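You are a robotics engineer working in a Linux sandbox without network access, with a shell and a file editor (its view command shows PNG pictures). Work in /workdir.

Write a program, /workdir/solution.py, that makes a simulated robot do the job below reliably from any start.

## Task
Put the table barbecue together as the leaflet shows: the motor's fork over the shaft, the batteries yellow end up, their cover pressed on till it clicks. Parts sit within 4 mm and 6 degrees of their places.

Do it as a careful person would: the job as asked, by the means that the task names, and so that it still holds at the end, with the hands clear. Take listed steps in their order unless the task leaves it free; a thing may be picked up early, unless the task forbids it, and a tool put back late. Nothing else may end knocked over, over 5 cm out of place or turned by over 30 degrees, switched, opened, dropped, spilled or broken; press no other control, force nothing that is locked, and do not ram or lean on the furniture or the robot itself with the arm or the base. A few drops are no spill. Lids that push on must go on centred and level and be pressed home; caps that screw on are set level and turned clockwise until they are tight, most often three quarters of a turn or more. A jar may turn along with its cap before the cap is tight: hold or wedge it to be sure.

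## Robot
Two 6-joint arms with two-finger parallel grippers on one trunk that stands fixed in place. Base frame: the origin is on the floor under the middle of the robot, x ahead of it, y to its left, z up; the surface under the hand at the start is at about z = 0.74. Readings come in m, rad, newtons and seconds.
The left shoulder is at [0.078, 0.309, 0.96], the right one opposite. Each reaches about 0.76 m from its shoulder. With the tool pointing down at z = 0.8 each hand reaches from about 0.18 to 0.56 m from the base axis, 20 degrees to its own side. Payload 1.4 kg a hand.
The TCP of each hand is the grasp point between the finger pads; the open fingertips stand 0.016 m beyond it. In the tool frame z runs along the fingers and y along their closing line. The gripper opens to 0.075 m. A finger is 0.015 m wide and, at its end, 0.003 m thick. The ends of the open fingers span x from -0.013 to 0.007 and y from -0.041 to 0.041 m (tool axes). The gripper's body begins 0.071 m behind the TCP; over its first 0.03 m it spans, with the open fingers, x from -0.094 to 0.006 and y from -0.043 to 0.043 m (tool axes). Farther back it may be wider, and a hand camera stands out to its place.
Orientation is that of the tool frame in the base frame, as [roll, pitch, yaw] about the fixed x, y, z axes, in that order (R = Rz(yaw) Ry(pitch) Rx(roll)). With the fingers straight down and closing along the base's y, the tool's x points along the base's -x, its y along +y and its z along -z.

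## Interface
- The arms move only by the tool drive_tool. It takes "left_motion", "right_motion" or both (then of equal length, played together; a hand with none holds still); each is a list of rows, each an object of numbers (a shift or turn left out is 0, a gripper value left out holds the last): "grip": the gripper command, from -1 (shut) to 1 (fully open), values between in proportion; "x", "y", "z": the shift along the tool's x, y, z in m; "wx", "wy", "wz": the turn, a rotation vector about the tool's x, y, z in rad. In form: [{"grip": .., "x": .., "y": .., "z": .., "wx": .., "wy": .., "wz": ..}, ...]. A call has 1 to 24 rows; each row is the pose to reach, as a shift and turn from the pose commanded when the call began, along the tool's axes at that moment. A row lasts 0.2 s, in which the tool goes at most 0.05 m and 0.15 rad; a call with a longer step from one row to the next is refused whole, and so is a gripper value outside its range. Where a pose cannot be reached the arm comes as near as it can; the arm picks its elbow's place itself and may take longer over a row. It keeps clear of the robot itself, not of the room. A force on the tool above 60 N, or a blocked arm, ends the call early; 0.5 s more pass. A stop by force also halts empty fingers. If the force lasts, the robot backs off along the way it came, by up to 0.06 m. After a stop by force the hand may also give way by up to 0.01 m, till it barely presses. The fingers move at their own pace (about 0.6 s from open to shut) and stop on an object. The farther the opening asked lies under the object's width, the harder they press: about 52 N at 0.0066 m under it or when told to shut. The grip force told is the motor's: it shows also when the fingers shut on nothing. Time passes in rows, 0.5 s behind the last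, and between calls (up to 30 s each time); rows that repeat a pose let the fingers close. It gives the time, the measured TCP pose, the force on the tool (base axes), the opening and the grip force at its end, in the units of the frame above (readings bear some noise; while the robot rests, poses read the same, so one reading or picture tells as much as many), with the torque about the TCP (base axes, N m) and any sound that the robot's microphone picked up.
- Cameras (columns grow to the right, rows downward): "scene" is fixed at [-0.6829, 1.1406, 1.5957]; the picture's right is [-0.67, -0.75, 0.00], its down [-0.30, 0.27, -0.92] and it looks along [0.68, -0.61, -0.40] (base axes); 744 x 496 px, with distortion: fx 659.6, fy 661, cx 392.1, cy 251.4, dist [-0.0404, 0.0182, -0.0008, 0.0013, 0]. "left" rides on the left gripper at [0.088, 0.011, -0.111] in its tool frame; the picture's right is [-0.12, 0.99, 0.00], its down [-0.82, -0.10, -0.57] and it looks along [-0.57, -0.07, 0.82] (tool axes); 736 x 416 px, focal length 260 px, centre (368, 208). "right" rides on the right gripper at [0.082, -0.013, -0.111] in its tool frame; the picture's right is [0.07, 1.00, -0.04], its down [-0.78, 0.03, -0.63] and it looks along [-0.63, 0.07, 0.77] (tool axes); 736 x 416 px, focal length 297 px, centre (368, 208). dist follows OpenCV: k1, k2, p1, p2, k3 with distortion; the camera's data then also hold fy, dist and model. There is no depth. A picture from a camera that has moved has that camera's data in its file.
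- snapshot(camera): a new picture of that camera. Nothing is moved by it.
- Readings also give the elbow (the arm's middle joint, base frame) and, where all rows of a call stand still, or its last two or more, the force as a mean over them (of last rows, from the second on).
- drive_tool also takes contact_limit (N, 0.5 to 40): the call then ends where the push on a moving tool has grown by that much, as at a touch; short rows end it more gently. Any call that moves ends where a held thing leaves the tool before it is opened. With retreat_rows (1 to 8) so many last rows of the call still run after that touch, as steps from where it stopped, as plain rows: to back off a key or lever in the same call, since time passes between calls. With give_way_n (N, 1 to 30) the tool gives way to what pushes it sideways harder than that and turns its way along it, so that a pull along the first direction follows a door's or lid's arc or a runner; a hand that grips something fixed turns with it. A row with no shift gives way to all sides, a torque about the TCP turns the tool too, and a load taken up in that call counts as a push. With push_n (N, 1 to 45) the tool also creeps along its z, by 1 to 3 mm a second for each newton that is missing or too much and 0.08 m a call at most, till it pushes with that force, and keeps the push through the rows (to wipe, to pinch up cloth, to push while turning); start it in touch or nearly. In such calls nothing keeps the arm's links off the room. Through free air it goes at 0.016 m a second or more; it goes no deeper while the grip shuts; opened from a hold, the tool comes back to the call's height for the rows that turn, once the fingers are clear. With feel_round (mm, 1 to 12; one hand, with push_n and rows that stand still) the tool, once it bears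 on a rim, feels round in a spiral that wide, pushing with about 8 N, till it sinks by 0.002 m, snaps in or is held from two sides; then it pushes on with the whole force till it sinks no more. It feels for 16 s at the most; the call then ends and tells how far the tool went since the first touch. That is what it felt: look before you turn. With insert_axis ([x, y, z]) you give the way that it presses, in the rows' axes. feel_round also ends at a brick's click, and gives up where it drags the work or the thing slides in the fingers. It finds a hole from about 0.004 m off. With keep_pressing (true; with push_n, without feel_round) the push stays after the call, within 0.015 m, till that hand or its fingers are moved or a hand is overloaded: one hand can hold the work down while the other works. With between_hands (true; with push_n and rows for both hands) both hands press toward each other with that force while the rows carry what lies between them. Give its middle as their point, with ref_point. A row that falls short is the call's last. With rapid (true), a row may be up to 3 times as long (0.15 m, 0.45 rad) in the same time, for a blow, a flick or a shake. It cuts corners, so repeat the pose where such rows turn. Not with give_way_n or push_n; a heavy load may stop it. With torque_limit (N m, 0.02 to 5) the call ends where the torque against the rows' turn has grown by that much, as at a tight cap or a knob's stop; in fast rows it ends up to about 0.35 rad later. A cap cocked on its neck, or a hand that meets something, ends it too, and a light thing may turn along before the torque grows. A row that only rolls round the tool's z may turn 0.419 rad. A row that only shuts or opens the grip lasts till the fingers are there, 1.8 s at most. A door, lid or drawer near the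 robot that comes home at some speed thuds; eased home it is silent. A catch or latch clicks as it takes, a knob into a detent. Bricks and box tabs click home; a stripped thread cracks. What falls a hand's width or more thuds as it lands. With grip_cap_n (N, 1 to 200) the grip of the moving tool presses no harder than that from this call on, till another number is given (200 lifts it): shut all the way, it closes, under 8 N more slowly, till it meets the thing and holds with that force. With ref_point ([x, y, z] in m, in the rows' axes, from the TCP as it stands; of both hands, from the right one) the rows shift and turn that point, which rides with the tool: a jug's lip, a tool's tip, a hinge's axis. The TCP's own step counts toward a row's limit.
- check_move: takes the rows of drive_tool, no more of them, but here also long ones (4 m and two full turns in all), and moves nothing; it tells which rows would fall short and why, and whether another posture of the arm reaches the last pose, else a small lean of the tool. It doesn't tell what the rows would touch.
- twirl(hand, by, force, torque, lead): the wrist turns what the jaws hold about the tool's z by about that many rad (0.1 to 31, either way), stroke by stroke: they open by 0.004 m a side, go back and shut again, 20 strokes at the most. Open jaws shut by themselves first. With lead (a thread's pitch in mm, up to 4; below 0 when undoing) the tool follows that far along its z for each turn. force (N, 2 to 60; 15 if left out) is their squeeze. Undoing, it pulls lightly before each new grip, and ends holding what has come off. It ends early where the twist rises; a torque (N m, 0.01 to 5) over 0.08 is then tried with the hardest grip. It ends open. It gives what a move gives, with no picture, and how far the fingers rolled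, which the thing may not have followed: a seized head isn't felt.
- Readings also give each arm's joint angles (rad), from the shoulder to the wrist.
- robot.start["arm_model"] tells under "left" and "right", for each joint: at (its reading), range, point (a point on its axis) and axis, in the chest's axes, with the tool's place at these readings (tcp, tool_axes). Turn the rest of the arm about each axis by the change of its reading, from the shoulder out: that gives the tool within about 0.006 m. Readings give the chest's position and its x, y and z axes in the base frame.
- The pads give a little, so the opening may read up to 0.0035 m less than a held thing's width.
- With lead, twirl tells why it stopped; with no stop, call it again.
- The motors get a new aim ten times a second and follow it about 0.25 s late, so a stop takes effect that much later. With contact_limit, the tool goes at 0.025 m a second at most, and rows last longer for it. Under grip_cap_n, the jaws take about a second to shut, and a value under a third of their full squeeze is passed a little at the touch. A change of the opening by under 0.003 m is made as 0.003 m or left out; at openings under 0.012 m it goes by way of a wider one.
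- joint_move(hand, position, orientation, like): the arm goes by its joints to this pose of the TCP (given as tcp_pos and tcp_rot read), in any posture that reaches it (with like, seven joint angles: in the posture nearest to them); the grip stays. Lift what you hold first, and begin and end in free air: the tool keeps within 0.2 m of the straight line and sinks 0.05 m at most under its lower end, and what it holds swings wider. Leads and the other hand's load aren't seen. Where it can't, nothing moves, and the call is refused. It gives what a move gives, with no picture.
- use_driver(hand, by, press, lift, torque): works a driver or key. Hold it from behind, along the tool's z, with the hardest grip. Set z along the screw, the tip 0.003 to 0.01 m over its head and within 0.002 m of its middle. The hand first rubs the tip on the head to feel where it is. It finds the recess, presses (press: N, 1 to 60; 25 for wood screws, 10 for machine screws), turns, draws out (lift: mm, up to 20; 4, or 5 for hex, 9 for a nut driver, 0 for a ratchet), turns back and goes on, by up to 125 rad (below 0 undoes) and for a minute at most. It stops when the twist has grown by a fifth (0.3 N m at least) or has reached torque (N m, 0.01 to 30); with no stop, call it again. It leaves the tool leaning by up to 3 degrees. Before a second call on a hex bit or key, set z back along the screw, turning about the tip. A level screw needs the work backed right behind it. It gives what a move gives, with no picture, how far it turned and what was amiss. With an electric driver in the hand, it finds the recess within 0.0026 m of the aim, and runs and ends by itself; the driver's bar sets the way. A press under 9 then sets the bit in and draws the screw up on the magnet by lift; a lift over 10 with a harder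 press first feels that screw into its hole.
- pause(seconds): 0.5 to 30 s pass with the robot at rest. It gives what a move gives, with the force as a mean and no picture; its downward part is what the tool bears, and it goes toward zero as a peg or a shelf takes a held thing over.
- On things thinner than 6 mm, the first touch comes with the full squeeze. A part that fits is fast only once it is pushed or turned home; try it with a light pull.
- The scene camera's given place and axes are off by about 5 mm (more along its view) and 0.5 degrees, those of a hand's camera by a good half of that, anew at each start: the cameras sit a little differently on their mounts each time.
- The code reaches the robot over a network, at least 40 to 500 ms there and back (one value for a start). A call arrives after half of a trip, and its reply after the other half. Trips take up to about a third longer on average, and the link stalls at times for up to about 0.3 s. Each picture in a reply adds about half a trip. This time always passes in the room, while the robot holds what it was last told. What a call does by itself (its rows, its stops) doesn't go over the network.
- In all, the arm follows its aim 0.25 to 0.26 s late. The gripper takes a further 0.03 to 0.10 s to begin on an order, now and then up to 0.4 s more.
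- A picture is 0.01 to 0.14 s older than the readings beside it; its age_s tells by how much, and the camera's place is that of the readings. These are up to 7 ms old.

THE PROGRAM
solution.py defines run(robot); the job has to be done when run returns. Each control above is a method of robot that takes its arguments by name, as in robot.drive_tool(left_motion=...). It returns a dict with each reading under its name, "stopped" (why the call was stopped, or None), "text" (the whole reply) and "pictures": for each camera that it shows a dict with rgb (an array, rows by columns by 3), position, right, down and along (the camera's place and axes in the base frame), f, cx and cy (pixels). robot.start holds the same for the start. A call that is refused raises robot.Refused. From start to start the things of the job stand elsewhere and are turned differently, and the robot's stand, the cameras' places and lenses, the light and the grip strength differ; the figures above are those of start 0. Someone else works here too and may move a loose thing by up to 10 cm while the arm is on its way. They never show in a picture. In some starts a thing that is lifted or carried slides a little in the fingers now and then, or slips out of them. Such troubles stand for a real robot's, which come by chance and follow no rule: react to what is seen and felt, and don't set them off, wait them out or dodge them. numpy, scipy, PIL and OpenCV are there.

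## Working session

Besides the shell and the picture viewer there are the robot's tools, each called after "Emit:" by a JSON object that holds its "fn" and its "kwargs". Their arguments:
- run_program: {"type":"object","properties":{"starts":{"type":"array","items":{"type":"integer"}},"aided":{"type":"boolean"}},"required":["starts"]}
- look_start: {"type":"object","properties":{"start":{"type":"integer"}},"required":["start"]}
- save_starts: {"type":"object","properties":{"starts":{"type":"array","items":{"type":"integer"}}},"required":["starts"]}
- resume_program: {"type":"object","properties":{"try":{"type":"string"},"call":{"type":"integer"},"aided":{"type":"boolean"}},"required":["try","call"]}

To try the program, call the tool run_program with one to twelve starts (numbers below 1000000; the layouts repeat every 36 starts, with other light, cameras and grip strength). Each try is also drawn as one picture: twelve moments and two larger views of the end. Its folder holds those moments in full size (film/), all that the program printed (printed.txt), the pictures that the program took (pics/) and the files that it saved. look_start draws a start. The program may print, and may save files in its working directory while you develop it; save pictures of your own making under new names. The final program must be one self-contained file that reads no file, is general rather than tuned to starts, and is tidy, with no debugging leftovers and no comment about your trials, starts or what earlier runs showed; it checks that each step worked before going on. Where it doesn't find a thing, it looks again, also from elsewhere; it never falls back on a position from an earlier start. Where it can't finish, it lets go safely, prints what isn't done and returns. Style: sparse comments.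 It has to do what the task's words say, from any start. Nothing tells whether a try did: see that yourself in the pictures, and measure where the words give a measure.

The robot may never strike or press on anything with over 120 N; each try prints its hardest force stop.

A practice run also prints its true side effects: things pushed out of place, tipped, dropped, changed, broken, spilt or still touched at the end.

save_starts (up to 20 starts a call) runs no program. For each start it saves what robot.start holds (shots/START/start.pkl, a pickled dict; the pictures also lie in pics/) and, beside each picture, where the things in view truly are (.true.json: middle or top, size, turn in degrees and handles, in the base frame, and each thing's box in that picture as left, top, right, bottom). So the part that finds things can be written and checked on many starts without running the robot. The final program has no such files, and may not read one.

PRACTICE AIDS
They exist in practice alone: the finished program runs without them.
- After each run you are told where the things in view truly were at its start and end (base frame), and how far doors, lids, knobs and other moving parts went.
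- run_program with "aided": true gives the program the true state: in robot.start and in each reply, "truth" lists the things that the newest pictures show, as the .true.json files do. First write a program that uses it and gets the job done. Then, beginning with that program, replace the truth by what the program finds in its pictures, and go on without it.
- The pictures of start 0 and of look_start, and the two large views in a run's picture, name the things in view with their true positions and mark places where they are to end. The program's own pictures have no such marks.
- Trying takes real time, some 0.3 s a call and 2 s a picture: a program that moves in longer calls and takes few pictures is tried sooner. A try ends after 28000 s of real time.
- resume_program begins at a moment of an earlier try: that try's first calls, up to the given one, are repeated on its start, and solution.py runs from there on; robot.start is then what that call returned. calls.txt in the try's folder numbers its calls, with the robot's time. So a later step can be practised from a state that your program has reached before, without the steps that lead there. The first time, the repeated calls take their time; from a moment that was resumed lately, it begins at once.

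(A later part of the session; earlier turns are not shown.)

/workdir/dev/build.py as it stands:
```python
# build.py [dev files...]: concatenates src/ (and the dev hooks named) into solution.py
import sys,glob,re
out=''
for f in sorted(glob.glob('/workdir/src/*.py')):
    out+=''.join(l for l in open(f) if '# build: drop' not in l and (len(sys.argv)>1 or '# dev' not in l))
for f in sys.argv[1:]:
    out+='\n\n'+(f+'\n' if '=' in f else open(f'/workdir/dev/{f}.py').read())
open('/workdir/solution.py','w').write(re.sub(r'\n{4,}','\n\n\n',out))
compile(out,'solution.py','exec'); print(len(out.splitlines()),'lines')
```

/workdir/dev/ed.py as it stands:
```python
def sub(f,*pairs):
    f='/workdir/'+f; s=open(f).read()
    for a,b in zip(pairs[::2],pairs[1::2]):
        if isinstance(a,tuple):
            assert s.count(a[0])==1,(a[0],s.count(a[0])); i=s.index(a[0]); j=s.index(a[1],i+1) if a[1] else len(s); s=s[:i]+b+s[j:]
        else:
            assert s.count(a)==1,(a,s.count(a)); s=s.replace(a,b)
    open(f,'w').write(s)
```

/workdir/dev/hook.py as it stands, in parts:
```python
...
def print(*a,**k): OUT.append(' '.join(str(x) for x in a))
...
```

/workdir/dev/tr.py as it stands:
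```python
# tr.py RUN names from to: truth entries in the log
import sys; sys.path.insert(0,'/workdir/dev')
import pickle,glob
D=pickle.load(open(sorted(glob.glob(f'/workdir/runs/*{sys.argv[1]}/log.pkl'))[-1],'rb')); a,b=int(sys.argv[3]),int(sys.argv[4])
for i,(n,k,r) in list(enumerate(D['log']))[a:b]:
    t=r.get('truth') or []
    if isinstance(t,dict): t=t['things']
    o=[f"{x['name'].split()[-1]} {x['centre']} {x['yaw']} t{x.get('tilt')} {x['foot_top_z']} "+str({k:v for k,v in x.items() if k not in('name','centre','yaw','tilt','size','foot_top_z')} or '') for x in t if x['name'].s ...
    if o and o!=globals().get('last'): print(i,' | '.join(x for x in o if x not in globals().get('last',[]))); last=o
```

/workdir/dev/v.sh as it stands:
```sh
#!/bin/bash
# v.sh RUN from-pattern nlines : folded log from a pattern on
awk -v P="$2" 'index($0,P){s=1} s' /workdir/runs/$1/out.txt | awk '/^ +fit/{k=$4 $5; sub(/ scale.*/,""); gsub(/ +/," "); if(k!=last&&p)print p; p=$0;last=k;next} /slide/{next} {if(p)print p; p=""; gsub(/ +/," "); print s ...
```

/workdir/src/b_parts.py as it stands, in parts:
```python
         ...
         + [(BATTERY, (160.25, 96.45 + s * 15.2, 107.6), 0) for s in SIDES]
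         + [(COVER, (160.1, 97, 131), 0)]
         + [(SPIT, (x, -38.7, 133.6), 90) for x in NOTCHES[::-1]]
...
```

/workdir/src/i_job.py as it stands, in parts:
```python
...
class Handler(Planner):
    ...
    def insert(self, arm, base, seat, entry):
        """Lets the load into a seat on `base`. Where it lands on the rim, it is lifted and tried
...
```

```bash
cd /workdir && cat > dev/cv.py <<'EOF'
import re,glob,sys,numpy as np
S=[];F=[]
for f in sorted(glob.glob(f'/workdir/runs/{sys.argv[1]}/out.txt')):
    L=open(f).read().split('\n'); on=False; tries=[]; hold=None
    for l in L:
        if l.startswith('NOTE cover:'): on=True; tries=[]; hold=l.split()[1]
        elif on and l.startswith('  over'):
            g=re.findall(r'\[([^\]]*)\]',l); aside=np.array(g[0].split(),float); last=np.array(g[1].split(),float); downs=[]
        elif on and l.startswith('  down'):
            downs.append(l)
        elif on and l.startswith('NOTE x'): tries.append((aside,last))
        elif on and l.startswith('  lowered'): low=np.array(re.findall(r'\[([^\]]*)\]',l)[0].split(),float)
        elif on and l.startswith('  end battery cover'):
            print(f.split('/')[-2],hold,len(tries),'aside',aside,'over',last[[0,1,5]],'low',low[[0,1,2,5]]); S.append(low); on=False
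S=np.array(S); print(S.mean(0).round(2),S.std(0).round(2))
EOF
python dev/cv.py '03[2-8]*' | tr -s ' ' | sed 's/_start/_/'; grep -n "def motor_solids" -A22 src/b_parts.py; grep -n "def cover_solids" -A8 src/b_parts.py
```

```text
032_144 cover:r17@40 1 aside [-0.4 -0. ] over [ 0.21 0.08 -0.2 ] low [ 0.3 -0.5 0.5 -0. ]
032_145 cover:r6@40 0 aside [-0. -0.] over [ 0.03 0.62 -0.12] low [-0.2 -0.4 0.8 -0.1]
032_146 cover:r17@40 0 aside [-0. -0.] over [-0.49 -0.07 0.13] low [0.5 0.8 1.3 0.3]
032_147 cover:r15@20 10 aside [ 1.6 -0.4] over [2.2 0.32 0.15] low [ 1.3 -0.4 5. 0.2]
032_147 cover:r13@0 3 aside [-0.4 -0.8] over [ 0.12 -0.37 -0.08] low [ 0. -0.5 1.7 -0.1]
032_148 cover:r19@52 0 aside [-0. -0.] over [-0.32 0.02 0.1 ] low [0.2 0.9 0.8 0.3]
032_149 cover:r5@30 6 aside [ 0.8 -1.2] over [ 1.19 -1.34 -0.2 ] low [ 0.2 -0.8 1.1 -0.2]
032_150 cover:r14@10 0 aside [-0. -0.] over [-0.03 -0.03 -0.12] low [-0.2 -0.6 -0.4 0.2]
032_152 cover:r15@20 0 aside [-0. -0.] over [ 0.1 -0.31 -0.03] low [ 0.1 -2.2 1.1 0. ]
034_153 cover:r16@30 2 aside [-0. -1.2] over [-0.47 -1.78 0.34] low [-0.3 -1.6 -0. 0.1]
034_154 cover:r5@30 0 aside [-0. -0.] over [-0.48 -0.37 0.04] low [-0.1 -0.5 0.9 0.4]
034_155 cover:r16@30 0 aside [-0. -0.] over [ 0.44 -0.57 0.08] low [ 0.4 -1. 1.8 0. ]
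034_156 cover:r13@0 0 aside [-0. -0.] over [0.37 0.08 0.12] low [0.4 0.2 0.5 0.2]
034_158 cover:r2@0 0 aside [-0. -0.] over [-0.15 -0.09 0.09] low [-0.3 0.2 0.5 0.1]
034_159 cover:r13@0 0 aside [-0. -0.] over [ 0.19 -0.12 0.16] low [ 0.2 -0. 1.1 0.2]
035_157 cover:r1@-15 0 aside [-0. -0.] over [-0.32 0.18 0.04] low [-0.5 -0.5 0.4 -0. ]
035_160 cover:r5@30 6 aside [ 1.2 -0.8] over [ 1.16 -0.76 -0.12] low [ 0.5 0.1 0.4 -0. ]
035_161 cover:r2@0 0 aside [-0. -0.] over [ 0.14 -0.12 0.05] low [-0.1 0.1 1.1 0.1]
035_162 cover:r17@40 3 aside [-0.8 0.8] over [-0.46 0.73 0.13] low [-0.3 0.4 1. 0.2]
035_163 cover:r18@47 2 aside [-0.4 0.4] over [-0.36 0.95 0.29] low [-0.4 -0.2 0.7 0.6]
035_166 cover:r8@52 0 aside [-0. -0.] over [ 0.77 -0.41 -0.22] low [0.3 0.3 1.2 0.1]
035_169 cover:r5@30 0 aside [-0. -0.] over [ 0.24 -0.38 0.12] low [-0.3 -0.4 0.9 0.2]
035_170 cover:r8@52 2 aside [ 0.8 -0. ] over [-0.06 -0.22 0.12] low [-0.2 0. 0.4 0.2]
036_164 cover:r5@30 1 aside [-0. -0.8] over [ 0.8 -0.34 -0. ] low [-0.2 0.1 0.6 0.3]
036_165 cover:r17@40 0 aside [-0. -0.] over [1.01 0.11 0.15] low [-0.1 -0.4 0.9 0.1]
036_167 cover:r13@0 2 aside [-0. 0.8] over [0.2 0.4 0.18] low [ 0. -0.1 1. 0.2]
036_168 cover:r19@52 0 aside [-0. -0.] over [-0.33 0.26 -0.17] low [ 0.1 -0.9 0.5 0.1]
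036_171 cover:l3@10 0 aside [-0. -0.] over [ 0.13 -0.08 0.01] low [ 0.6 0.4 1.8 -0.2]
036_172 cover:r4@20 0 aside [-0. -0.] over [-0.01 0.76 0.05] low [ 0.1 -0.3 1.1 0.2]
036_173 cover:r13@0 1 aside [-0.8 0.4] over [-0.1 0.34 -0.15] low [-0.5 0.3 0.7 -0.1]
036_177 cover:r7@47 3 aside [ 0.8 -0.8] over [ 0.66 -0.68 0.09] low [ 0.4 -0.7 0.9 0.2]
037_174 cover:r8@52 5 aside [ 1.2 -0.8] over [ 1.5 -0.83 -0.05] low [ 0.6 -1.3 1.6 -0. ]
037_175 cover:r0@-30 2 aside [0.4 0.8] over [0.72 0.42 0.23] low [0.4 1.1 1.2 0.3]
037_176 cover:r2@0 0 aside [-0. -0.] over [ 1.25 -0.26 -0.1 ] low [ 0.7 -0.4 0. -0.1]
037_178 cover:r13@0 0 aside [-0. -0.] over [0.71 0.65 0.12] low [ 0.8 -0.3 0.3 0.3]
037_180 cover:r17@40 3 aside [-0.4 -0.8] over [ 0.45 -0.68 0.05] low [ 0.3 -0.3 0.6 0.2]
037_181 cover:r6@40 0 aside [-0. -0.] over [ 0.11 -0.4 0.05] low [-0.4 -0.2 0.6 0.1]
037_187 cover:r16@30 0 aside [-0. -0.] over [-0.09 0.86 0.09] low [-0.3 -0.4 0.8 0.1]
038_182 cover:r17@40 2 aside [0.8 0.4] over [0.82 0.13 0.11] low [ 0. -0.4 0.7 0.2]
038_183 cover:r15@20 12 aside [-0.4 -1.2] over [-0.85 -2.09 -0.1 ] low [-0.1 -1.6 0. -0.1]
038_184 cover:r19@52 0 aside [-0. -0.] over [0.57 0.08 0.09] low [0.4 0.4 1. 0.3]
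038_185 cover:r5@30 1 aside [-0.4 -0. ] over [-0.29 -0.46 0. ] low [-0.4 0.1 0.1 0. ]
038_193 cover:r1@-15 0 aside [-0. -0.] over [ 0.14 -0.15 -0.07] low [-0.1 -0.5 0.6 0.2]
038_212 cover:r13@0 3 aside [ 1.2 -0.4] over [ 0.53 -0.98 0.12] low [ 0.2 -0.6 -0.4 -0.1]
038_215 cover:r17@40 0 aside [-0. -0.] over [-0.67 0.24 0.17] low [-0.2 -0.1 0.3 0.1]
038_216 cover:r17@40 0 aside [-0. -0.] over [ 0.46 -0.12 -0.05] low [ 0.3 -0.4 0.8 -0.1]
[ 0.09 -0.28 0.84 0.07 0.08 0.11] [0.38 0.62 0.79 0.5 0.23 0.16]
80:def motor_solids():
81-    return ([box(-17.2, 17.2, -31.5, 31.5, 0.6, 65), box(-27.8, -17.2, -8.6, 8.6, 44.5, 46.7)]
82-            + [box(-27.8, -17.2, s * 4.6, s * 8.6, 33, 44.5) for s in SIDES],
83-            rims(13, (0, 15.2, 65.1), (0, -15.2, 65.1)))
84-
85-
86-def battery_solids():
87-    return ([rod((0, 0, 0.2), (0, 0, 45.6), 12.3, rims=(1, 0)),
88-             rod((0, 0, 45.6), (0, 0, 46.5), 12.3, 11.4, rims=(0, 1))], rims(12.3, (0, 0, 32.3)))
89-
90-
91-def cover_solids():
92-    mouth = box(-17.8, 17.8, -32.2, 32.2, 0.1, 1).corners[:4]
93-    return [box(-20.6, 20.6, -35, 35, 0.2, 28.7)], [ring_edges(mouth)]
94-
95-
96-def spit_solids():
97-    return turned((-135.7, -120, 6.6, 8.7, 1, 0), (-120, -85, 8.7, 9.6, 0, 0),
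98-                  (-85, -55.8, 9.6, 7, 0, 1), (-55.8, -41.7, 6.7, 6.7, 0, 1),
99-                  (-41.7, 119, 2.2, 2.2, 0, 0), (119, 131.8, 4.3, 4.3, 1, 0),
100-                  (131.8, 135.7, 12.8, 12.8, 1, 1))
101-
102-
91:def cover_solids():
92-    mouth = box(-17.8, 17.8, -32.2, 32.2, 0.1, 1).corners[:4]
93-    return [box(-20.6, 20.6, -35, 35, 0.2, 28.7)], [ring_edges(mouth)]
94-
95-
96-def spit_solids():
97-    return turned((-135.7, -120, 6.6, 8.7, 1, 0), (-120, -85, 8.7, 9.6, 0, 0),
98-                  (-85, -55.8, 9.6, 7, 0, 1), (-55.8, -41.7, 6.7, 6.7, 0, 1),
99-                  (-41.7, 119, 2.2, 2.2, 0, 0), (119, 131.8, 4.3, 4.3, 1, 0),
```

```bash
cd /workdir && python - <<'EOF'
import sys; sys.path.insert(0,'/workdir/dev')
from ed import sub
sub('src/b_parts.py','(160.1, 97, 131)','(160.2, 96.7, 131)')
EOF
python dev/build.py hook r0
```

```text
2770 lines
```

Emit:
{"fn": "run_program", "kwargs": {"starts": [186,188,189,190,191,192,194,195], "aided": true}}

```text
start 186: the program ran to its end; ended at 1256 s after 705 calls; force stops 0; side effects: none; picture: runs/039_start186/film.png
truly, at the start (base frame, m): barbecue trough middle [0.611, 0.019, 0.814], turned -94.0 degrees; charcoal grate middle [0.376, 0.017, 0.759], turned -78.0 degrees; notched spit rest middle [0.442, -0.272, 0.768], turned -12.0 degrees; notched spit rest middle [0.451, -0.23, 0.768], turned -12.0 degrees; brass worm shaft middle [0.469, -0.362, 0.753], turned -177.0 degrees; red spit motor middle [0.651, -0.267, 0.764], turned 51.0 degrees; blue battery middle [0.497, -0.519, 0.755], turned 80.0 degrees; blue battery middle [0.612, -0.511, 0.755], turned 69.0 degrees; cogged spit middle [0.511, 0.504, 0.755], turned -96.0 degrees; cogged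 spit middle [0.506, 0.458, 0.755], turned -96.0 degrees; cogged spit middle [0.501, 0.41, 0.755], turned -96.0 degrees; cogged spit middle [0.496, 0.363, 0.755], turned -96.0 degrees; cogged spit middle [0.491, 0.316, 0.755], turned -96.0 degrees; cogged spit middle [0.486, 0.269, 0.755], turned -96.0 degrees; red cog guard middle [0.495, -0.455, 0.744], turned 11.0 degrees; battery cover middle [0.753, -0.301, 0.746], turned -140.0 degrees
truly, at the end (base frame, m): barbecue trough middle [0.443, -0.002, 0.814], turned -160.0 degrees; charcoal grate middle [0.458, 0.029, 0.808], turned -160.0 degrees; notched spit rest middle [0.486, -0.044, 0.849], turned 20.0 degrees; notched spit rest middle [0.433, 0.1, 0.849], turned 20.0 degrees; brass worm shaft middle [0.493, -0.064, 0.844], turned -159.0 degrees; red spit motor middle [0.344, -0.118, 0.838], turned -160.0 degrees; cogged spit middle [0.539, 0.098, 0.867], turned -160.0 degrees; cogged spit middle [0.501, 0.084, 0.867], turned -160.0 degrees; cogged spit middle [0.465, 0.071, 0.867], turned -160.0 degrees; cogged spit middle [0.428, 0.057, 0.867], turned -160.0 degrees; cogged spit middle [0.391, 0.045, 0.867], turned -160.0 degrees; cogged spit middle [0.354, 0.031, 0.867], turned -160.0 degrees; red cog guard middle [0.5, -0.081, 0.898], turned 20.0 degrees; battery cover middle [0.339, -0.12, 0.879], turned 20.0 degrees; shaft block middle [0.482, -0.36, 0.743], turned -87.0 degrees; spit rack middle [0.537, 0.383, 0.745], turned -96.0 degrees
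grate:l28@40 slid11 c c c drag:l10/10>-167 grate:l15@20 rest:r37@20 ? rest:r38@30 slid3 shaft:r80@10 motor:r39@40 [right arm was stopped #257] aside motor:r6@40 [motor LOST #261] found[-38 -20   0   0   0  96] motor:r16@30 battery:r68@0 battery:r93@30 pullbattery cover[ 0.1  1.3 -0.6 -1.8 -0.5 -1.8][-0.14  0.   -0.  ] cover:r16@30 x press14! spit:l2@0 spit:l3@10 c spit:l3@10 spit:l4@20 [spit LOST #566] found[ 3  0 22  0 -1  0] spit:l27@30 c spit:l5@30 c c c guard:r114@20 x x x The barbecue is put together. 2257s

start 188: the program ran to its end; ended at 1054 s after 631 calls; force stops 0; side effects: none; picture: runs/039_start188/film.png
truly, at the start (base frame, m): barbecue trough middle [0.564, -0.013, 0.83], turned -87.0 degrees; charcoal grate middle [0.368, -0.006, 0.777], turned -85.0 degrees; notched spit rest middle [0.384, -0.308, 0.785], turned -3.0 degrees; notched spit rest middle [0.387, -0.269, 0.785], turned -3.0 degrees; brass worm shaft middle [0.453, -0.374, 0.771], turned 177.0 degrees; red spit motor middle [0.384, -0.201, 0.782], turned 92.0 degrees; blue battery middle [0.711, -0.274, 0.773], turned -58.0 degrees; blue battery middle [0.687, -0.219, 0.773], turned -79.0 degrees; cogged spit middle [0.363, 0.407, 0.773], turned -87.0 degrees; cogged spit middle [0.366, 0.362, 0.773], turned -87.0 degrees; cogged spit middle [0.368, 0.317, 0.773], turned -87.0 degrees; cogged spit middle [0.371, 0.271, 0.773], turned -87.0 degrees; cogged spit middle [0.374, 0.226, 0.773], turned -87.0 degrees; cogged spit middle [0.376, 0.181, 0.773], turned -87.0 degrees; red cog guard middle [0.498, -0.546, 0.762], turned -7.0 degrees; battery cover middle [0.542, -0.462, 0.764], turned -111.0 degrees
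truly, at the end (base frame, m): barbecue trough middle [0.4, 0.006, 0.83], turned -175.0 degrees; charcoal grate middle [0.421, 0.031, 0.824], turned -175.0 degrees; notched spit rest middle [0.428, -0.043, 0.863], turned 5.0 degrees; notched spit rest middle [0.417, 0.103, 0.863], turned 5.0 degrees; brass worm shaft middle [0.431, -0.063, 0.858], turned -175.0 degrees; red spit motor middle [0.28, -0.076, 0.852], turned -175.0 degrees; cogged spit middle [0.514, 0.073, 0.88], turned -176.0 degrees; cogged spit middle [0.476, 0.071, 0.88], turned -175.0 degrees; cogged spit middle [0.438, 0.068, 0.88], turned -176.0 degrees; cogged spit middle [0.401, 0.064, 0.88], turned -176.0 degrees; cogged spit middle [0.364, 0.062, 0.88], turned -176.0 degrees; cogged spit middle [0.326, 0.058, 0.88], turned -176.0 degrees; red cog guard middle [0.433, -0.081, 0.91], turned 5.0 degrees; battery cover middle [0.275, -0.076, 0.892], turned 4.0 degrees; shaft block middle [0.453, -0.374, 0.761], turned -93.0 degrees; spit rack middle [0.406, 0.296, 0.763], turned -87.0 degrees
grate:l28@40 c drag:r12/12>-177 grate:l15@20 c c c rest:r36@10 rest:r39@40 ? shaft:r79@0 motor:r13@0 battery:r105@40 battery:r194@47 cover:r15@20 press34! spit:l2@0 c spit:l2@0 spit:l3@10 c c spit:l4@20 spit:l5@30 c c c guard:r124@10 The barbecue is put together. 2059s

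start 189: the program ran to its end; ended at 960 s after 608 calls; force stops 0; side effects: none; picture: runs/039_start189/film.png
truly, at the start (base frame, m): barbecue trough middle [0.51, -0.062, 0.828], turned -77.0 degrees; charcoal grate middle [0.303, -0.062, 0.776], turned -81.0 degrees; notched spit rest middle [0.361, -0.337, 0.785], turned 5.0 degrees; notched spit rest middle [0.357, -0.293, 0.785], turned 5.0 degrees; brass worm shaft middle [0.4, -0.411, 0.771], turned 7.0 degrees; red spit motor middle [0.268, -0.217, 0.781], turned -77.0 degrees; blue battery middle [0.372, -0.568, 0.773], turned 54.0 degrees; blue battery middle [0.439, -0.533, 0.773], turned -61.0 degrees; cogged spit middle [0.329, 0.354, 0.772], turned -59.0 degrees; cogged spit middle [0.352, 0.316, 0.772], turned -59.0 degrees; cogged spit middle [0.376, 0.277, 0.772], turned -58.0 degrees; cogged spit middle [0.398, 0.239, 0.772], turned -59.0 degrees; cogged spit middle [0.421, 0.2, 0.772], turned -60.0 degrees; cogged spit middle [0.444, 0.162, 0.772], turned -59.0 degrees; red cog guard middle [0.406, -0.477, 0.761], turned -1.0 degrees; battery cover middle [0.629, -0.378, 0.763], turned -100.0 degrees
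truly, at the end (base frame, m): barbecue trough middle [0.363, -0.026, 0.828], turned -165.0 degrees; charcoal grate middle [0.379, 0.001, 0.823], turned 15.0 degrees; notched spit rest middle [0.363, 0.071, 0.861], turned 15.0 degrees; notched spit rest middle [0.4, -0.069, 0.861], turned 15.0 degrees; brass worm shaft middle [0.407, -0.088, 0.857], turned 15.0 degrees; red spit motor middle [0.26, -0.127, 0.851], turned -165.0 degrees; cogged spit middle [0.462, 0.059, 0.878], turned -165.0 degrees; cogged spit middle [0.426, 0.049, 0.878], turned -165.0 degrees; cogged spit middle [0.391, 0.041, 0.878], turned -165.0 degrees; cogged spit middle [0.354, 0.031, 0.878], turned -166.0 degrees; cogged spit middle [0.319, 0.022, 0.878], turned -165.0 degrees; cogged spit middle [0.282, 0.013, 0.878], turned -165.0 degrees; red cog guard middle [0.41, -0.105, 0.908], turned 15.0 degrees; battery cover middle [0.255, -0.128, 0.89], turned 15.0 degrees; shaft block middle [0.4, -0.41, 0.76], turned -83.0 degrees; slotted block middle [0.359, -0.314, 0.76], turned -85.0 degrees
grate:r1@-15 c drag:r14/14>-167 grate:l14@10 c rest:r36@10 slid1 rest:r37@20 shaft:r79@0 motor:r15@20 battery:r79@0 cover:r16@30 press6! spit:l2@0 c spit:l2@0 spit:l3@10 c spit:l3@10 spit:l4@20 c c c guard:r91@10 The barbecue is put together. 1869s

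start 190: the program ran to its end; ended at 1017 s after 597 calls; force stops 0; side effects: none; picture: runs/039_start190/film.png
truly, at the start (base frame, m): barbecue trough middle [0.497, 0.003, 0.821], turned -104.0 degrees; charcoal grate middle [0.289, 0.079, 0.766], turned -91.0 degrees; notched spit rest middle [0.41, -0.252, 0.775], turned -5.0 degrees; notched spit rest middle [0.414, -0.209, 0.775], turned -5.0 degrees; brass worm shaft middle [0.362, -0.323, 0.76], turned 171.0 degrees; red spit motor middle [0.262, -0.109, 0.771], turned -111.0 degrees; blue battery middle [0.513, -0.457, 0.762], turned 3.0 degrees; blue battery middle [0.202, -0.246, 0.762], turned -164.0 degrees; cogged spit middle [0.369, 0.543, 0.762], turned -85.0 degrees; cogged spit middle [0.372, 0.496, 0.762], turned -85.0 degrees; cogged spit middle [0.376, 0.45, 0.762], turned -85.0 degrees; cogged spit middle [0.38, 0.402, 0.762], turned -85.0 degrees; cogged spit middle [0.384, 0.355, 0.762], turned -85.0 degrees; cogged spit middle [0.388, 0.308, 0.762], turned -85.0 degrees; red cog guard middle [0.414, -0.392, 0.75], turned -3.0 degrees; battery cover middle [0.589, -0.293, 0.752], turned -43.0 degrees
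truly, at the end (base frame, m): barbecue trough middle [0.397, 0.026, 0.821], turned -130.0 degrees; charcoal grate middle [0.396, 0.061, 0.815], turned 50.0 degrees; notched spit rest middle [0.337, 0.11, 0.856], turned 51.0 degrees; notched spit rest middle [0.455, 0.012, 0.856], turned 50.0 degrees; brass worm shaft middle [0.471, -0.003, 0.851], turned -130.0 degrees; red spit motor middle [0.371, -0.126, 0.845], turned -130.0 degrees; cogged spit middle [0.429, 0.161, 0.874], turned -130.0 degrees; cogged spit middle [0.404, 0.13, 0.874], turned -130.0 degrees; cogged spit middle [0.379, 0.1, 0.874], turned -130.0 degrees; cogged spit middle [0.354, 0.07, 0.874], turned -130.0 degrees; cogged spit middle [0.329, 0.04, 0.874], turned -130.0 degrees; cogged spit middle [0.304, 0.008, 0.874], turned -130.0 degrees; red cog guard middle [0.486, -0.012, 0.905], turned 51.0 degrees; battery cover middle [0.368, -0.13, 0.887], turned -130.0 degrees; spit rack middle [0.417, 0.429, 0.751], turned -85.0 degrees; shaft block middle [0.363, -0.322, 0.749], turned -99.0 degrees
grate:l12@-15 drag:l6/6>-130 rest:r38@30 slid10 ? rest:r37@20 slid14 slid-11 ? shaft:r81@20 motor:r14@10 battery:r46@0 battery:r187@-30 x x slid4 ? cover:r5@30 x press22! spit:l2@0 guard:r115@30 The barbecue is put together. 1985s

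start 191: the program ran to its end; ended at 1307 s after 655 calls; force stops 0; side effects: none; picture: runs/039_start191/film.png
truly, at the start (base frame, m): barbecue trough middle [0.562, -0.117, 0.815], turned -92.0 degrees; charcoal grate middle [0.36, -0.063, 0.761], turned -100.0 degrees; notched spit rest middle [0.416, -0.341, 0.77], turned 15.0 degrees; notched spit rest middle [0.406, -0.303, 0.77], turned 15.0 degrees; brass worm shaft middle [0.378, -0.429, 0.755], turned 178.0 degrees; red spit motor middle [0.373, -0.231, 0.766], turned -113.0 degrees; blue battery middle [0.571, -0.56, 0.757], turned -9.0 degrees; blue battery middle [0.704, -0.233, 0.757], turned 79.0 degrees; cogged spit middle [0.493, 0.359, 0.757], turned -98.0 degrees; cogged spit middle [0.486, 0.313, 0.757], turned -98.0 degrees; cogged spit middle [0.48, 0.266, 0.757], turned -98.0 degrees; cogged spit middle [0.473, 0.221, 0.757], turned -98.0 degrees; cogged spit middle [0.467, 0.175, 0.757], turned -98.0 degrees; cogged spit middle [0.46, 0.129, 0.757], turned -98.0 degrees; red cog guard middle [0.375, -0.573, 0.745], turned -5.0 degrees; battery cover middle [0.614, -0.378, 0.747], turned -99.0 degrees
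truly, at the end (base frame, m): barbecue trough middle [0.43, -0.068, 0.815], turned -169.0 degrees; charcoal grate middle [0.45, -0.041, 0.809], turned -169.0 degrees; notched spit rest middle [0.437, 0.032, 0.849], turned 11.0 degrees; notched spit rest middle [0.465, -0.116, 0.849], turned 11.0 degrees; brass worm shaft middle [0.469, -0.137, 0.845], turned -169.0 degrees; red spit motor middle [0.315, -0.167, 0.838], turned -169.0 degrees; cogged spit middle [0.538, 0.015, 0.867], turned -170.0 degrees; cogged spit middle [0.501, 0.008, 0.867], turned -170.0 degrees; cogged spit middle [0.463, -0.002, 0.867], turned -170.0 degrees; cogged spit middle [0.425, -0.01, 0.867], turned -170.0 degrees; cogged spit middle [0.386, -0.015, 0.867], turned -169.0 degrees; cogged spit middle [0.348, -0.023, 0.867], turned -169.0 degrees; red cog guard middle [0.473, -0.154, 0.897], turned 11.0 degrees; battery cover middle [0.31, -0.168, 0.879], turned 11.0 degrees; shaft block middle [0.378, -0.428, 0.745], turned -92.0 degrees; slotted block middle [0.411, -0.322, 0.745], turned -75.0 degrees
again:battery grate:r27@30 c c drag:r16/16>-173 grate:r15@20 rest:r36@10 rest:r38@30 shaft:r80@10 motor:r24@0 battery:r82@30 battery:r194@47 cover:r16@30 press28! spit:l3@10 c spit:l3@10 c c c spit:l4@20 c c c spit:l4@20 c c c spit:l5@30 slid13 c spit:l6@40 slid3 guard:r124@10 The barbecue is put together. 2388s

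start 192: the program ran to its end; ended at 1030 s after 617 calls; force stops 0; side effects: none; picture: runs/039_start192/film.png
truly, at the start (base frame, m): barbecue trough middle [0.621, -0.121, 0.82], turned 19.0 degrees; charcoal grate middle [0.337, -0.003, 0.768], turned -115.0 degrees; notched spit rest middle [0.328, -0.32, 0.776], turned -3.0 degrees; notched spit rest middle [0.33, -0.276, 0.776], turned -3.0 degrees; brass worm shaft middle [0.325, -0.4, 0.762], turned -174.0 degrees; red spit motor middle [0.352, -0.219, 0.772], turned 91.0 degrees; blue battery middle [0.496, -0.307, 0.764], turned -84.0 degrees; blue battery middle [0.582, -0.491, 0.764], turned 108.0 degrees; cogged spit middle [0.441, 0.394, 0.763], turned -96.0 degrees; cogged spit middle [0.436, 0.35, 0.763], turned -96.0 degrees; cogged spit middle [0.432, 0.305, 0.763], turned -96.0 degrees; cogged spit middle [0.427, 0.261, 0.763], turned -96.0 degrees; cogged spit middle [0.422, 0.215, 0.763], turned -96.0 degrees; cogged spit middle [0.418, 0.171, 0.763], turned -96.0 degrees; red cog guard middle [0.335, -0.472, 0.753], turned 8.0 degrees; battery cover middle [0.365, -0.584, 0.754], turned 51.0 degrees
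truly, at the end (base frame, m): barbecue trough middle [0.369, -0.087, 0.82], turned -171.0 degrees; charcoal grate middle [0.388, -0.062, 0.814], turned 9.0 degrees; notched spit rest middle [0.4, -0.135, 0.853], turned 9.0 degrees; notched spit rest middle [0.377, 0.01, 0.853], turned 9.0 degrees; brass worm shaft middle [0.403, -0.154, 0.849], turned -171.0 degrees; red spit motor middle [0.254, -0.177, 0.842], turned -171.0 degrees; cogged spit middle [0.475, -0.014, 0.87], turned -171.0 degrees; cogged spit middle [0.438, -0.019, 0.87], turned -171.0 degrees; cogged spit middle [0.401, -0.024, 0.87], turned -171.0 degrees; cogged spit middle [0.364, -0.03, 0.87], turned -171.0 degrees; cogged spit middle [0.327, -0.034, 0.87], turned -171.0 degrees; cogged spit middle [0.29, -0.041, 0.87], turned -171.0 degrees; red cog guard middle [0.405, -0.172, 0.9], turned 9.0 degrees; battery cover middle [0.249, -0.178, 0.882], turned 8.0 degrees; shaft block middle [0.325, -0.4, 0.752], turned -84.0 degrees; slotted block middle [0.329, -0.298, 0.752], turned -93.0 degrees
grate:r6@40 drag:r20/20>-170 grate:r14@10 c rest:r36@10 shaft:r79@0 c motor:r13@0 battery:r68@0 battery:r93@30 cover:r2@0 x x x press14! spit:l3@10 c spit:l3@10 c spit:l4@20 c spit:l5@30 spit:l6@40 c guard:r91@10 The barbecue is put together. 1996s

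start 194: the program ran to its end; ended at 1011 s after 667 calls; force stops 0; side effects: none; picture: runs/039_start194/film.png
truly, at the start (base frame, m): barbecue trough middle [0.501, -0.098, 0.824], turned -94.0 degrees; charcoal grate middle [0.311, -0.058, 0.769], turned -93.0 degrees; notched spit rest middle [0.332, -0.38, 0.778], turned 6.0 degrees; notched spit rest middle [0.328, -0.34, 0.778], turned 6.0 degrees; brass worm shaft middle [0.417, -0.442, 0.763], turned -169.0 degrees; red spit motor middle [0.319, -0.256, 0.774], turned 47.0 degrees; blue battery middle [0.592, -0.383, 0.765], turned 69.0 degrees; blue battery middle [0.624, -0.329, 0.765], turned 22.0 degrees; cogged spit middle [0.372, 0.361, 0.764], turned -89.0 degrees; cogged spit middle [0.373, 0.314, 0.764], turned -89.0 degrees; cogged spit middle [0.374, 0.267, 0.764], turned -89.0 degrees; cogged spit middle [0.375, 0.22, 0.764], turned -89.0 degrees; cogged spit middle [0.376, 0.172, 0.764], turned -89.0 degrees; cogged spit middle [0.377, 0.125, 0.764], turned -89.0 degrees; red cog guard middle [0.371, -0.553, 0.753], turned 173.0 degrees; battery cover middle [0.623, -0.542, 0.755], turned 142.0 degrees
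truly, at the end (base frame, m): barbecue trough middle [0.374, -0.06, 0.824], turned -174.0 degrees; charcoal grate middle [0.397, -0.033, 0.818], turned -174.0 degrees; notched spit rest middle [0.389, 0.042, 0.859], turned 6.0 degrees; notched spit rest middle [0.406, -0.11, 0.859], turned 6.0 degrees; brass worm shaft middle [0.41, -0.132, 0.854], turned -174.0 degrees; red spit motor middle [0.249, -0.149, 0.848], turned -174.0 degrees; cogged spit middle [0.492, 0.012, 0.877], turned -174.0 degrees; cogged spit middle [0.453, 0.009, 0.877], turned -174.0 degrees; cogged spit middle [0.413, 0.005, 0.877], turned -174.0 degrees; cogged spit middle [0.374, 0.001, 0.877], turned -174.0 degrees; cogged spit middle [0.335, -0.003, 0.877], turned -174.0 degrees; cogged spit middle [0.295, -0.007, 0.877], turned -174.0 degrees; red cog guard middle [0.41, -0.15, 0.908], turned -174.0 degrees; battery cover middle [0.244, -0.149, 0.889], turned 6.0 degrees; slotted block middle [0.33, -0.36, 0.752], turned -84.0 degrees; shaft block middle [0.417, -0.442, 0.752], turned -79.0 degrees
grate:r16@30 c drag:r13/13>-175 grate:r14@10 rest:r36@10 ? rest:r37@20 shaft:r79@0 c motor:r35@0 battery:r104@30 battery:r181@30 pullbattery cover[-0.4  1.2 -0.7 -1.2 -0.4 -1.5][-0.08  0.07 -0.  ] cover:r13@0 x x x x x x x press34! spit:l2@0 c spit:l3@10 spit:l4@20 spit:l5@30 c c c guard:r102@10 The barbecue is put together. 2033s

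start 195: the program ran to its end; ended at 1130 s after 440 calls; force stops 0; side effects: none; picture: runs/039_start195/film.png
truly, at the start (base frame, m): barbecue trough middle [0.529, -0.114, 0.82], turned -94.0 degrees; charcoal grate middle [0.32, -0.066, 0.764], turned -95.0 degrees; notched spit rest middle [0.331, -0.376, 0.773], turned -9.0 degrees; notched spit rest middle [0.338, -0.333, 0.773], turned -9.0 degrees; brass worm shaft middle [0.366, -0.45, 0.758], turned 179.0 degrees; red spit motor middle [0.306, -0.248, 0.769], turned 40.0 degrees; blue battery middle [0.664, -0.521, 0.76], turned -150.0 degrees; blue battery middle [0.53, -0.392, 0.76], turned 14.0 degrees; cogged spit middle [0.479, 0.346, 0.76], turned -91.0 degrees; cogged spit middle [0.478, 0.299, 0.76], turned -91.0 degrees; cogged spit middle [0.477, 0.25, 0.76], turned -91.0 degrees; cogged spit middle [0.476, 0.204, 0.76], turned -91.0 degrees; cogged spit middle [0.476, 0.156, 0.76], turned -91.0 degrees; cogged spit middle [0.475, 0.108, 0.76], turned -91.0 degrees; red cog guard middle [0.355, -0.568, 0.749], turned -154.0 degrees; battery cover middle [0.718, -0.325, 0.751], turned -15.0 degrees
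truly, at the end (base frame, m): barbecue trough middle [0.39, -0.07, 0.82], turned -174.0 degrees; charcoal grate middle [0.413, -0.045, 0.814], turned -174.0 degrees; notched spit rest middle [0.421, -0.121, 0.854], turned 6.0 degrees; notched spit rest middle [0.406, 0.032, 0.854], turned 6.0 degrees; brass worm shaft middle [0.422, -0.143, 0.85], turned -174.0 degrees; red spit motor middle [0.265, -0.159, 0.843], turned -174.0 degrees; blue battery middle [0.258, -0.145, 0.87], turned -43.0 degrees; blue battery middle [0.261, -0.176, 0.87], turned -141.0 degrees; cogged spit middle [0.479, 0.346, 0.76], turned -91.0 degrees; cogged spit middle [0.478, 0.299, 0.76], turned -91.0 degrees; cogged spit middle [0.477, 0.25, 0.76], turned -91.0 degrees; cogged spit middle [0.476, 0.204, 0.76], turned -91.0 degrees; cogged spit middle [0.476, 0.156, 0.76], turned -91.0 degrees; cogged spit middle [0.475, 0.108, 0.76], turned -91.0 degrees; red cog guard middle [0.355, -0.568, 0.749], turned -154.0 degrees; battery cover middle [0.686, -0.223, 0.751], turned -51.0 degrees
grate:r16@30 drag:r16/16>-174 grate:r14@10 c rest:r36@10 ? rest:r37@20 shaft:r79@0 c motor:r35@0 battery:r68@0 battery:r194@47 slid1 pullbattery cover[-0.   1.2 -0.6 -1.4 -0.4 -2. ][-0.15  0.01 -0.  ] cover:r13@0 [battery cover LOST #371] found[ 99 100  -1  -4   6 143] [no hand can bring the battery cover to its seat #392] [no hand can bring the battery cover to its seat #396] [no hand can bring the battery cover to its seat #400] [no hand can bring the battery cover to its seat #404] [no hand can bring the battery cover to its seat #408] [no hand can bring the battery cover to its seat #412] [no hand can bring the battery cover to its seat #416] [no hand can bring the battery cover to its seat #420] [no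 hand can bring the battery cover to its seat #424] [no hand can bring the battery cover to its seat #428] [no hand can bring the battery cover to its seat #432] [no hand can bring the ba 2198s
```

```bash
cd /workdir && W=170 X="trough" dev/v.sh 039_start195 "NOTE pullbattery" 42; python dev/tr.py 039_start195 cover 345 392 | cut -c1-80 | awk '{k=$3 $4 $5 $6; if(k!=p)print; p=k}'
```

```text
NOTE pullbattery cover[-0. 1.2 -0.6 -1.4 -0.4 -2. ][-0.15 0.01 -0. ] 346
 fit 2254 pic 348 battery cover 0.82/435 d [ 0.8 -1.7 -1.4 -0.1 0. 0. ]
 fit 2256 pic 351 battery cover 0.78/455 d [ 0. -0.9 -0.1 -0.3 -0.3 -0. ]
 pressed [ 1.87 -0.58 3.41 -0.14 -0.65 -0.34] [1.7 0.1 2.6]
 pulled [ 4.46 0.15 3.77 0.14 -1.44 0.07] [2.4 0.2 0.7]
 fit 2267 pic 359 battery cover 0.85/449 d [ 4.1 -0.9 -1.1 0. 0.1 -0.7]
STATE 359
 cost 0.5 0.0
NOTE cover:r13@0 360
 fit 2269 pic 361 battery cover 0.81/413 d [ 0.4 -0.4 -0.3 0.3 -0.1 0.3]
 fit 2271 pic 364 battery cover 0.84/471 d [ 0. -0.5 -0.1 0.2 -0.1 -0.1]
 width 0.0417 miss [ 0.37 0.24 1.38 -0.1 -0.04 0.05]
 offset [ 0.45 -0.21 0.46 -0. -0.14 -0.01]
 fit 2272 pic 367 battery cover 0.84/387 d [ 0. 0. -0.5 0.2 -0.1 -0.1]
 fit 2308 pic 369 battery cover 0.87/387 d [ 0. -0. -0.1 0. -0.1 -0. ]
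STATE 369
 !! 370 drive_tool {'stopped in row 7 (right hand)': 'the held thing left the tool; the commanded pose is now the measured one'}
NOTE [the battery cover is not where it should be #371] 371
STATE 370
 find battery cover [ 674.76 -221.6 735.14] [0.98 0.73 0.84 0.66 0.71 0.58 0.71 0.59] [0.13 0.04 0.11]
NOTE found[ 99 100 -1 -4 6 143] 380
 fit 2309 pic 375 battery cover 0.88/165 d [-0.1 0.2 0.1 1.7 1. 1.6]
 fit 2310 pic 379 battery cover 0.77/329 d [ 1.3 -0.3 -1.4 -1.3 -1. -1.3]
 fit 2311 pic 377 battery cover 0.80/111 d [-0.3 0.8 0.2 -0.2 0.2 0. ]
 fit 2312 pic 375 battery cover 0.85/198 d [ 0.3 -0.1 0.1 0.3 -0. 0.2]
 fit 2313 pic 379 battery cover 0.77/329 d [ 0.1 -0.5 -0.3 -0.2 -0.1 -0.3]
 fit 2314 pic 377 battery cover 0.81/112 d [-0.2 0.6 0. -0.1 0.2 0.1]
 fit 2315 pic 375 battery cover 0.69/288 d [ 0.3 0.2 0.7 0.4 -0.6 0.2]
 fit 2316 pic 379 battery cover 0.62/497 d [ 0.1 -0.5 0.6 -0.1 -0.2 -0.3]
 fit 2317 pic 377 battery cover 0.66/148 d [0.2 0.4 0.3 0.2 0. 0. ]
 twins battery cover [353.26 370.97]
 fit 2318 pic 381 battery cover 0.72/678 d [-1.9 -1.9 2.1 3.4 -2.2 0.7]
 fit 2319 pic 383 battery cover 0.69/725 d [ 0.3 0.6 0.1 -0.3 -0. 0.6]
 fit 2320 pic 381 battery cover 0.72/678 d [-0.4 -0.5 0.1 0.3 -0.1 -0.3]
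 fit 2321 pic 383 battery cover 0.70/725 d [ 0.1 0.2 0.1 -0.1 -0. 0.3]
 fit 2322 pic 381 battery cover 0.76/476 d [-0.3 -0.4 -0.9 0.1 0.1 -0.2]
 fit 2323 pic 383 battery cover 0.77/500 d [ 0.2 0.1 -0.8 -0.2 0.1 0.3]
 twins battery cover [642.17 502.97]
STATE 383
 fit 2333 pic 385 grate 0.48/1351 d [-0.1 -2.1 0.3 -2.8 -0.4 -0. ]
 fit 2335 pic 387 grate 0.31/1740 d [ 1.9 -0.7 -2.5 -0.6 -1.4 -0.6]
 fit 2339 pic 385 grate 0.50/1425 d [-1.7 1.9 1.3 0.7 0.3 -0.1]
345 cover [0.718, -0.325, 0.751] -15.0 t0 [0.736, 0.765] 
353 cover [0.72, -0.326, 0.751] -15.0 t1 [0.736, 0.766] 
354 cover [0.604, -0.323, 0.751] -16.0 t0 [0.736, 0.765] 
355 cover [0.574, -0.321, 0.751] -16.0 t0 [0.736, 0.765] 
356 cover [0.572, -0.321, 0.751] -16.0 t0 [0.736, 0.765] 
368 cover [0.571, -0.321, 0.765] -16.0 t0 [0.751, 0.78] 
369 cover [0.571, -0.321, 0.766] -16.0 t0 [0.751, 0.78] 
370 cover [0.686, -0.223, 0.751] -51.0 t180 [0.736, 0.765] 
```

```bash
cd /workdir && W=230 X="trough" dev/v.sh 039_start186 "NOTE motor:r39" 22; python dev/tr.py 039_start186 motor 240 280 | cut -c1-80 | awk '{k=$3 $4 $5 $6; if(k!=p)print; p=k}'; python dev/tr.py 039_start186 block 1 700 | cut -c1-130 | awk '{k=$3 $4 $5 $6; if(k!=p)print; p=k}' | grep -- "-0.36" | awk '{k=$3; if(k!=p)print; p=k}' | head
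```

```text
NOTE motor:r39@40 250
 fit 1967 pic 251 motor 0.75/750 d [ 0.1 -0.1 -0.2 -0.3 -0.1 -0. ]
 twins motor [434.39 374.04]
 fit 1971 pic 254 motor 0.72/846 d [ 0.6 -0.3 -0. -0.2 -0.1 -0.1]
 twins motor [463.71 395.6 ]
 !! 256 drive_tool {'stopped in row 2 (right hand)': 'the held thing left the tool; the commanded pose is now the measured one'}
NOTE [the right arm was stopped #257] 257
STATE 256
 cost 3.0 0.0
NOTE aside 257
NOTE motor:r6@40 257
 fit 1974 pic 260 motor 0.22/1038 d [-15.7 -1.6 -1.1 0.1 -0. 5.4]
NOTE [the motor is not where it should be #261] 261
STATE 260
 find motor [ 604.65 -292.02 734.33] [0.97 0.77 0.83 0.66 0.46 0.36 0.44 0.34] [0.17]
 find motor [ 604.81 -291.89 734.73] [1.01 0.81 0.92 0.75 0.89 0.76 0.86 0.75] [0.19]
NOTE found[-38 -20 0 0 0 96] 269
 fit 1975 pic 264 motor 0.82/687 d [ 0. 0.2 0.2 0.4 -0.2 -0. ]
 fit 1976 pic 266 motor 0.78/498 d [ 5.4 -3.9 1.5 0.2 -0.2 -0.2]
 fit 1977 pic 268 motor 0.72/590 d [ 5.1 -1.3 1.2 -0.3 -0.3 -0.2]
 fit 1978 pic 264 motor 0.82/688 d [-3.2 1.7 -0.1 0.3 -0.2 0.2]
 fit 1979 pic 266 motor 0.81/497 d [ 2.2 -2.2 0.5 0. -0.4 -0. ]
240 motor [0.651, -0.267, 0.764] 51.0 t0 [0.731, 0.798] 
256 motor [0.653, -0.269, 0.764] 51.0 t0 [0.731, 0.798] 
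257 motor [0.629, -0.299, 0.794] 140.0 t3 [0.759, 0.828] 
259 motor [0.624, -0.289, 0.764] 147.0 t0 [0.731, 0.798] 
276 motor [0.625, -0.289, 0.764] 147.0 t0 [0.731, 0.798] 
278 motor [0.618, -0.289, 0.773] 147.0 t2 [0.739, 0.808] 
279 motor [0.618, -0.289, 0.774] 147.0 t2 [0.739, 0.808] 
```

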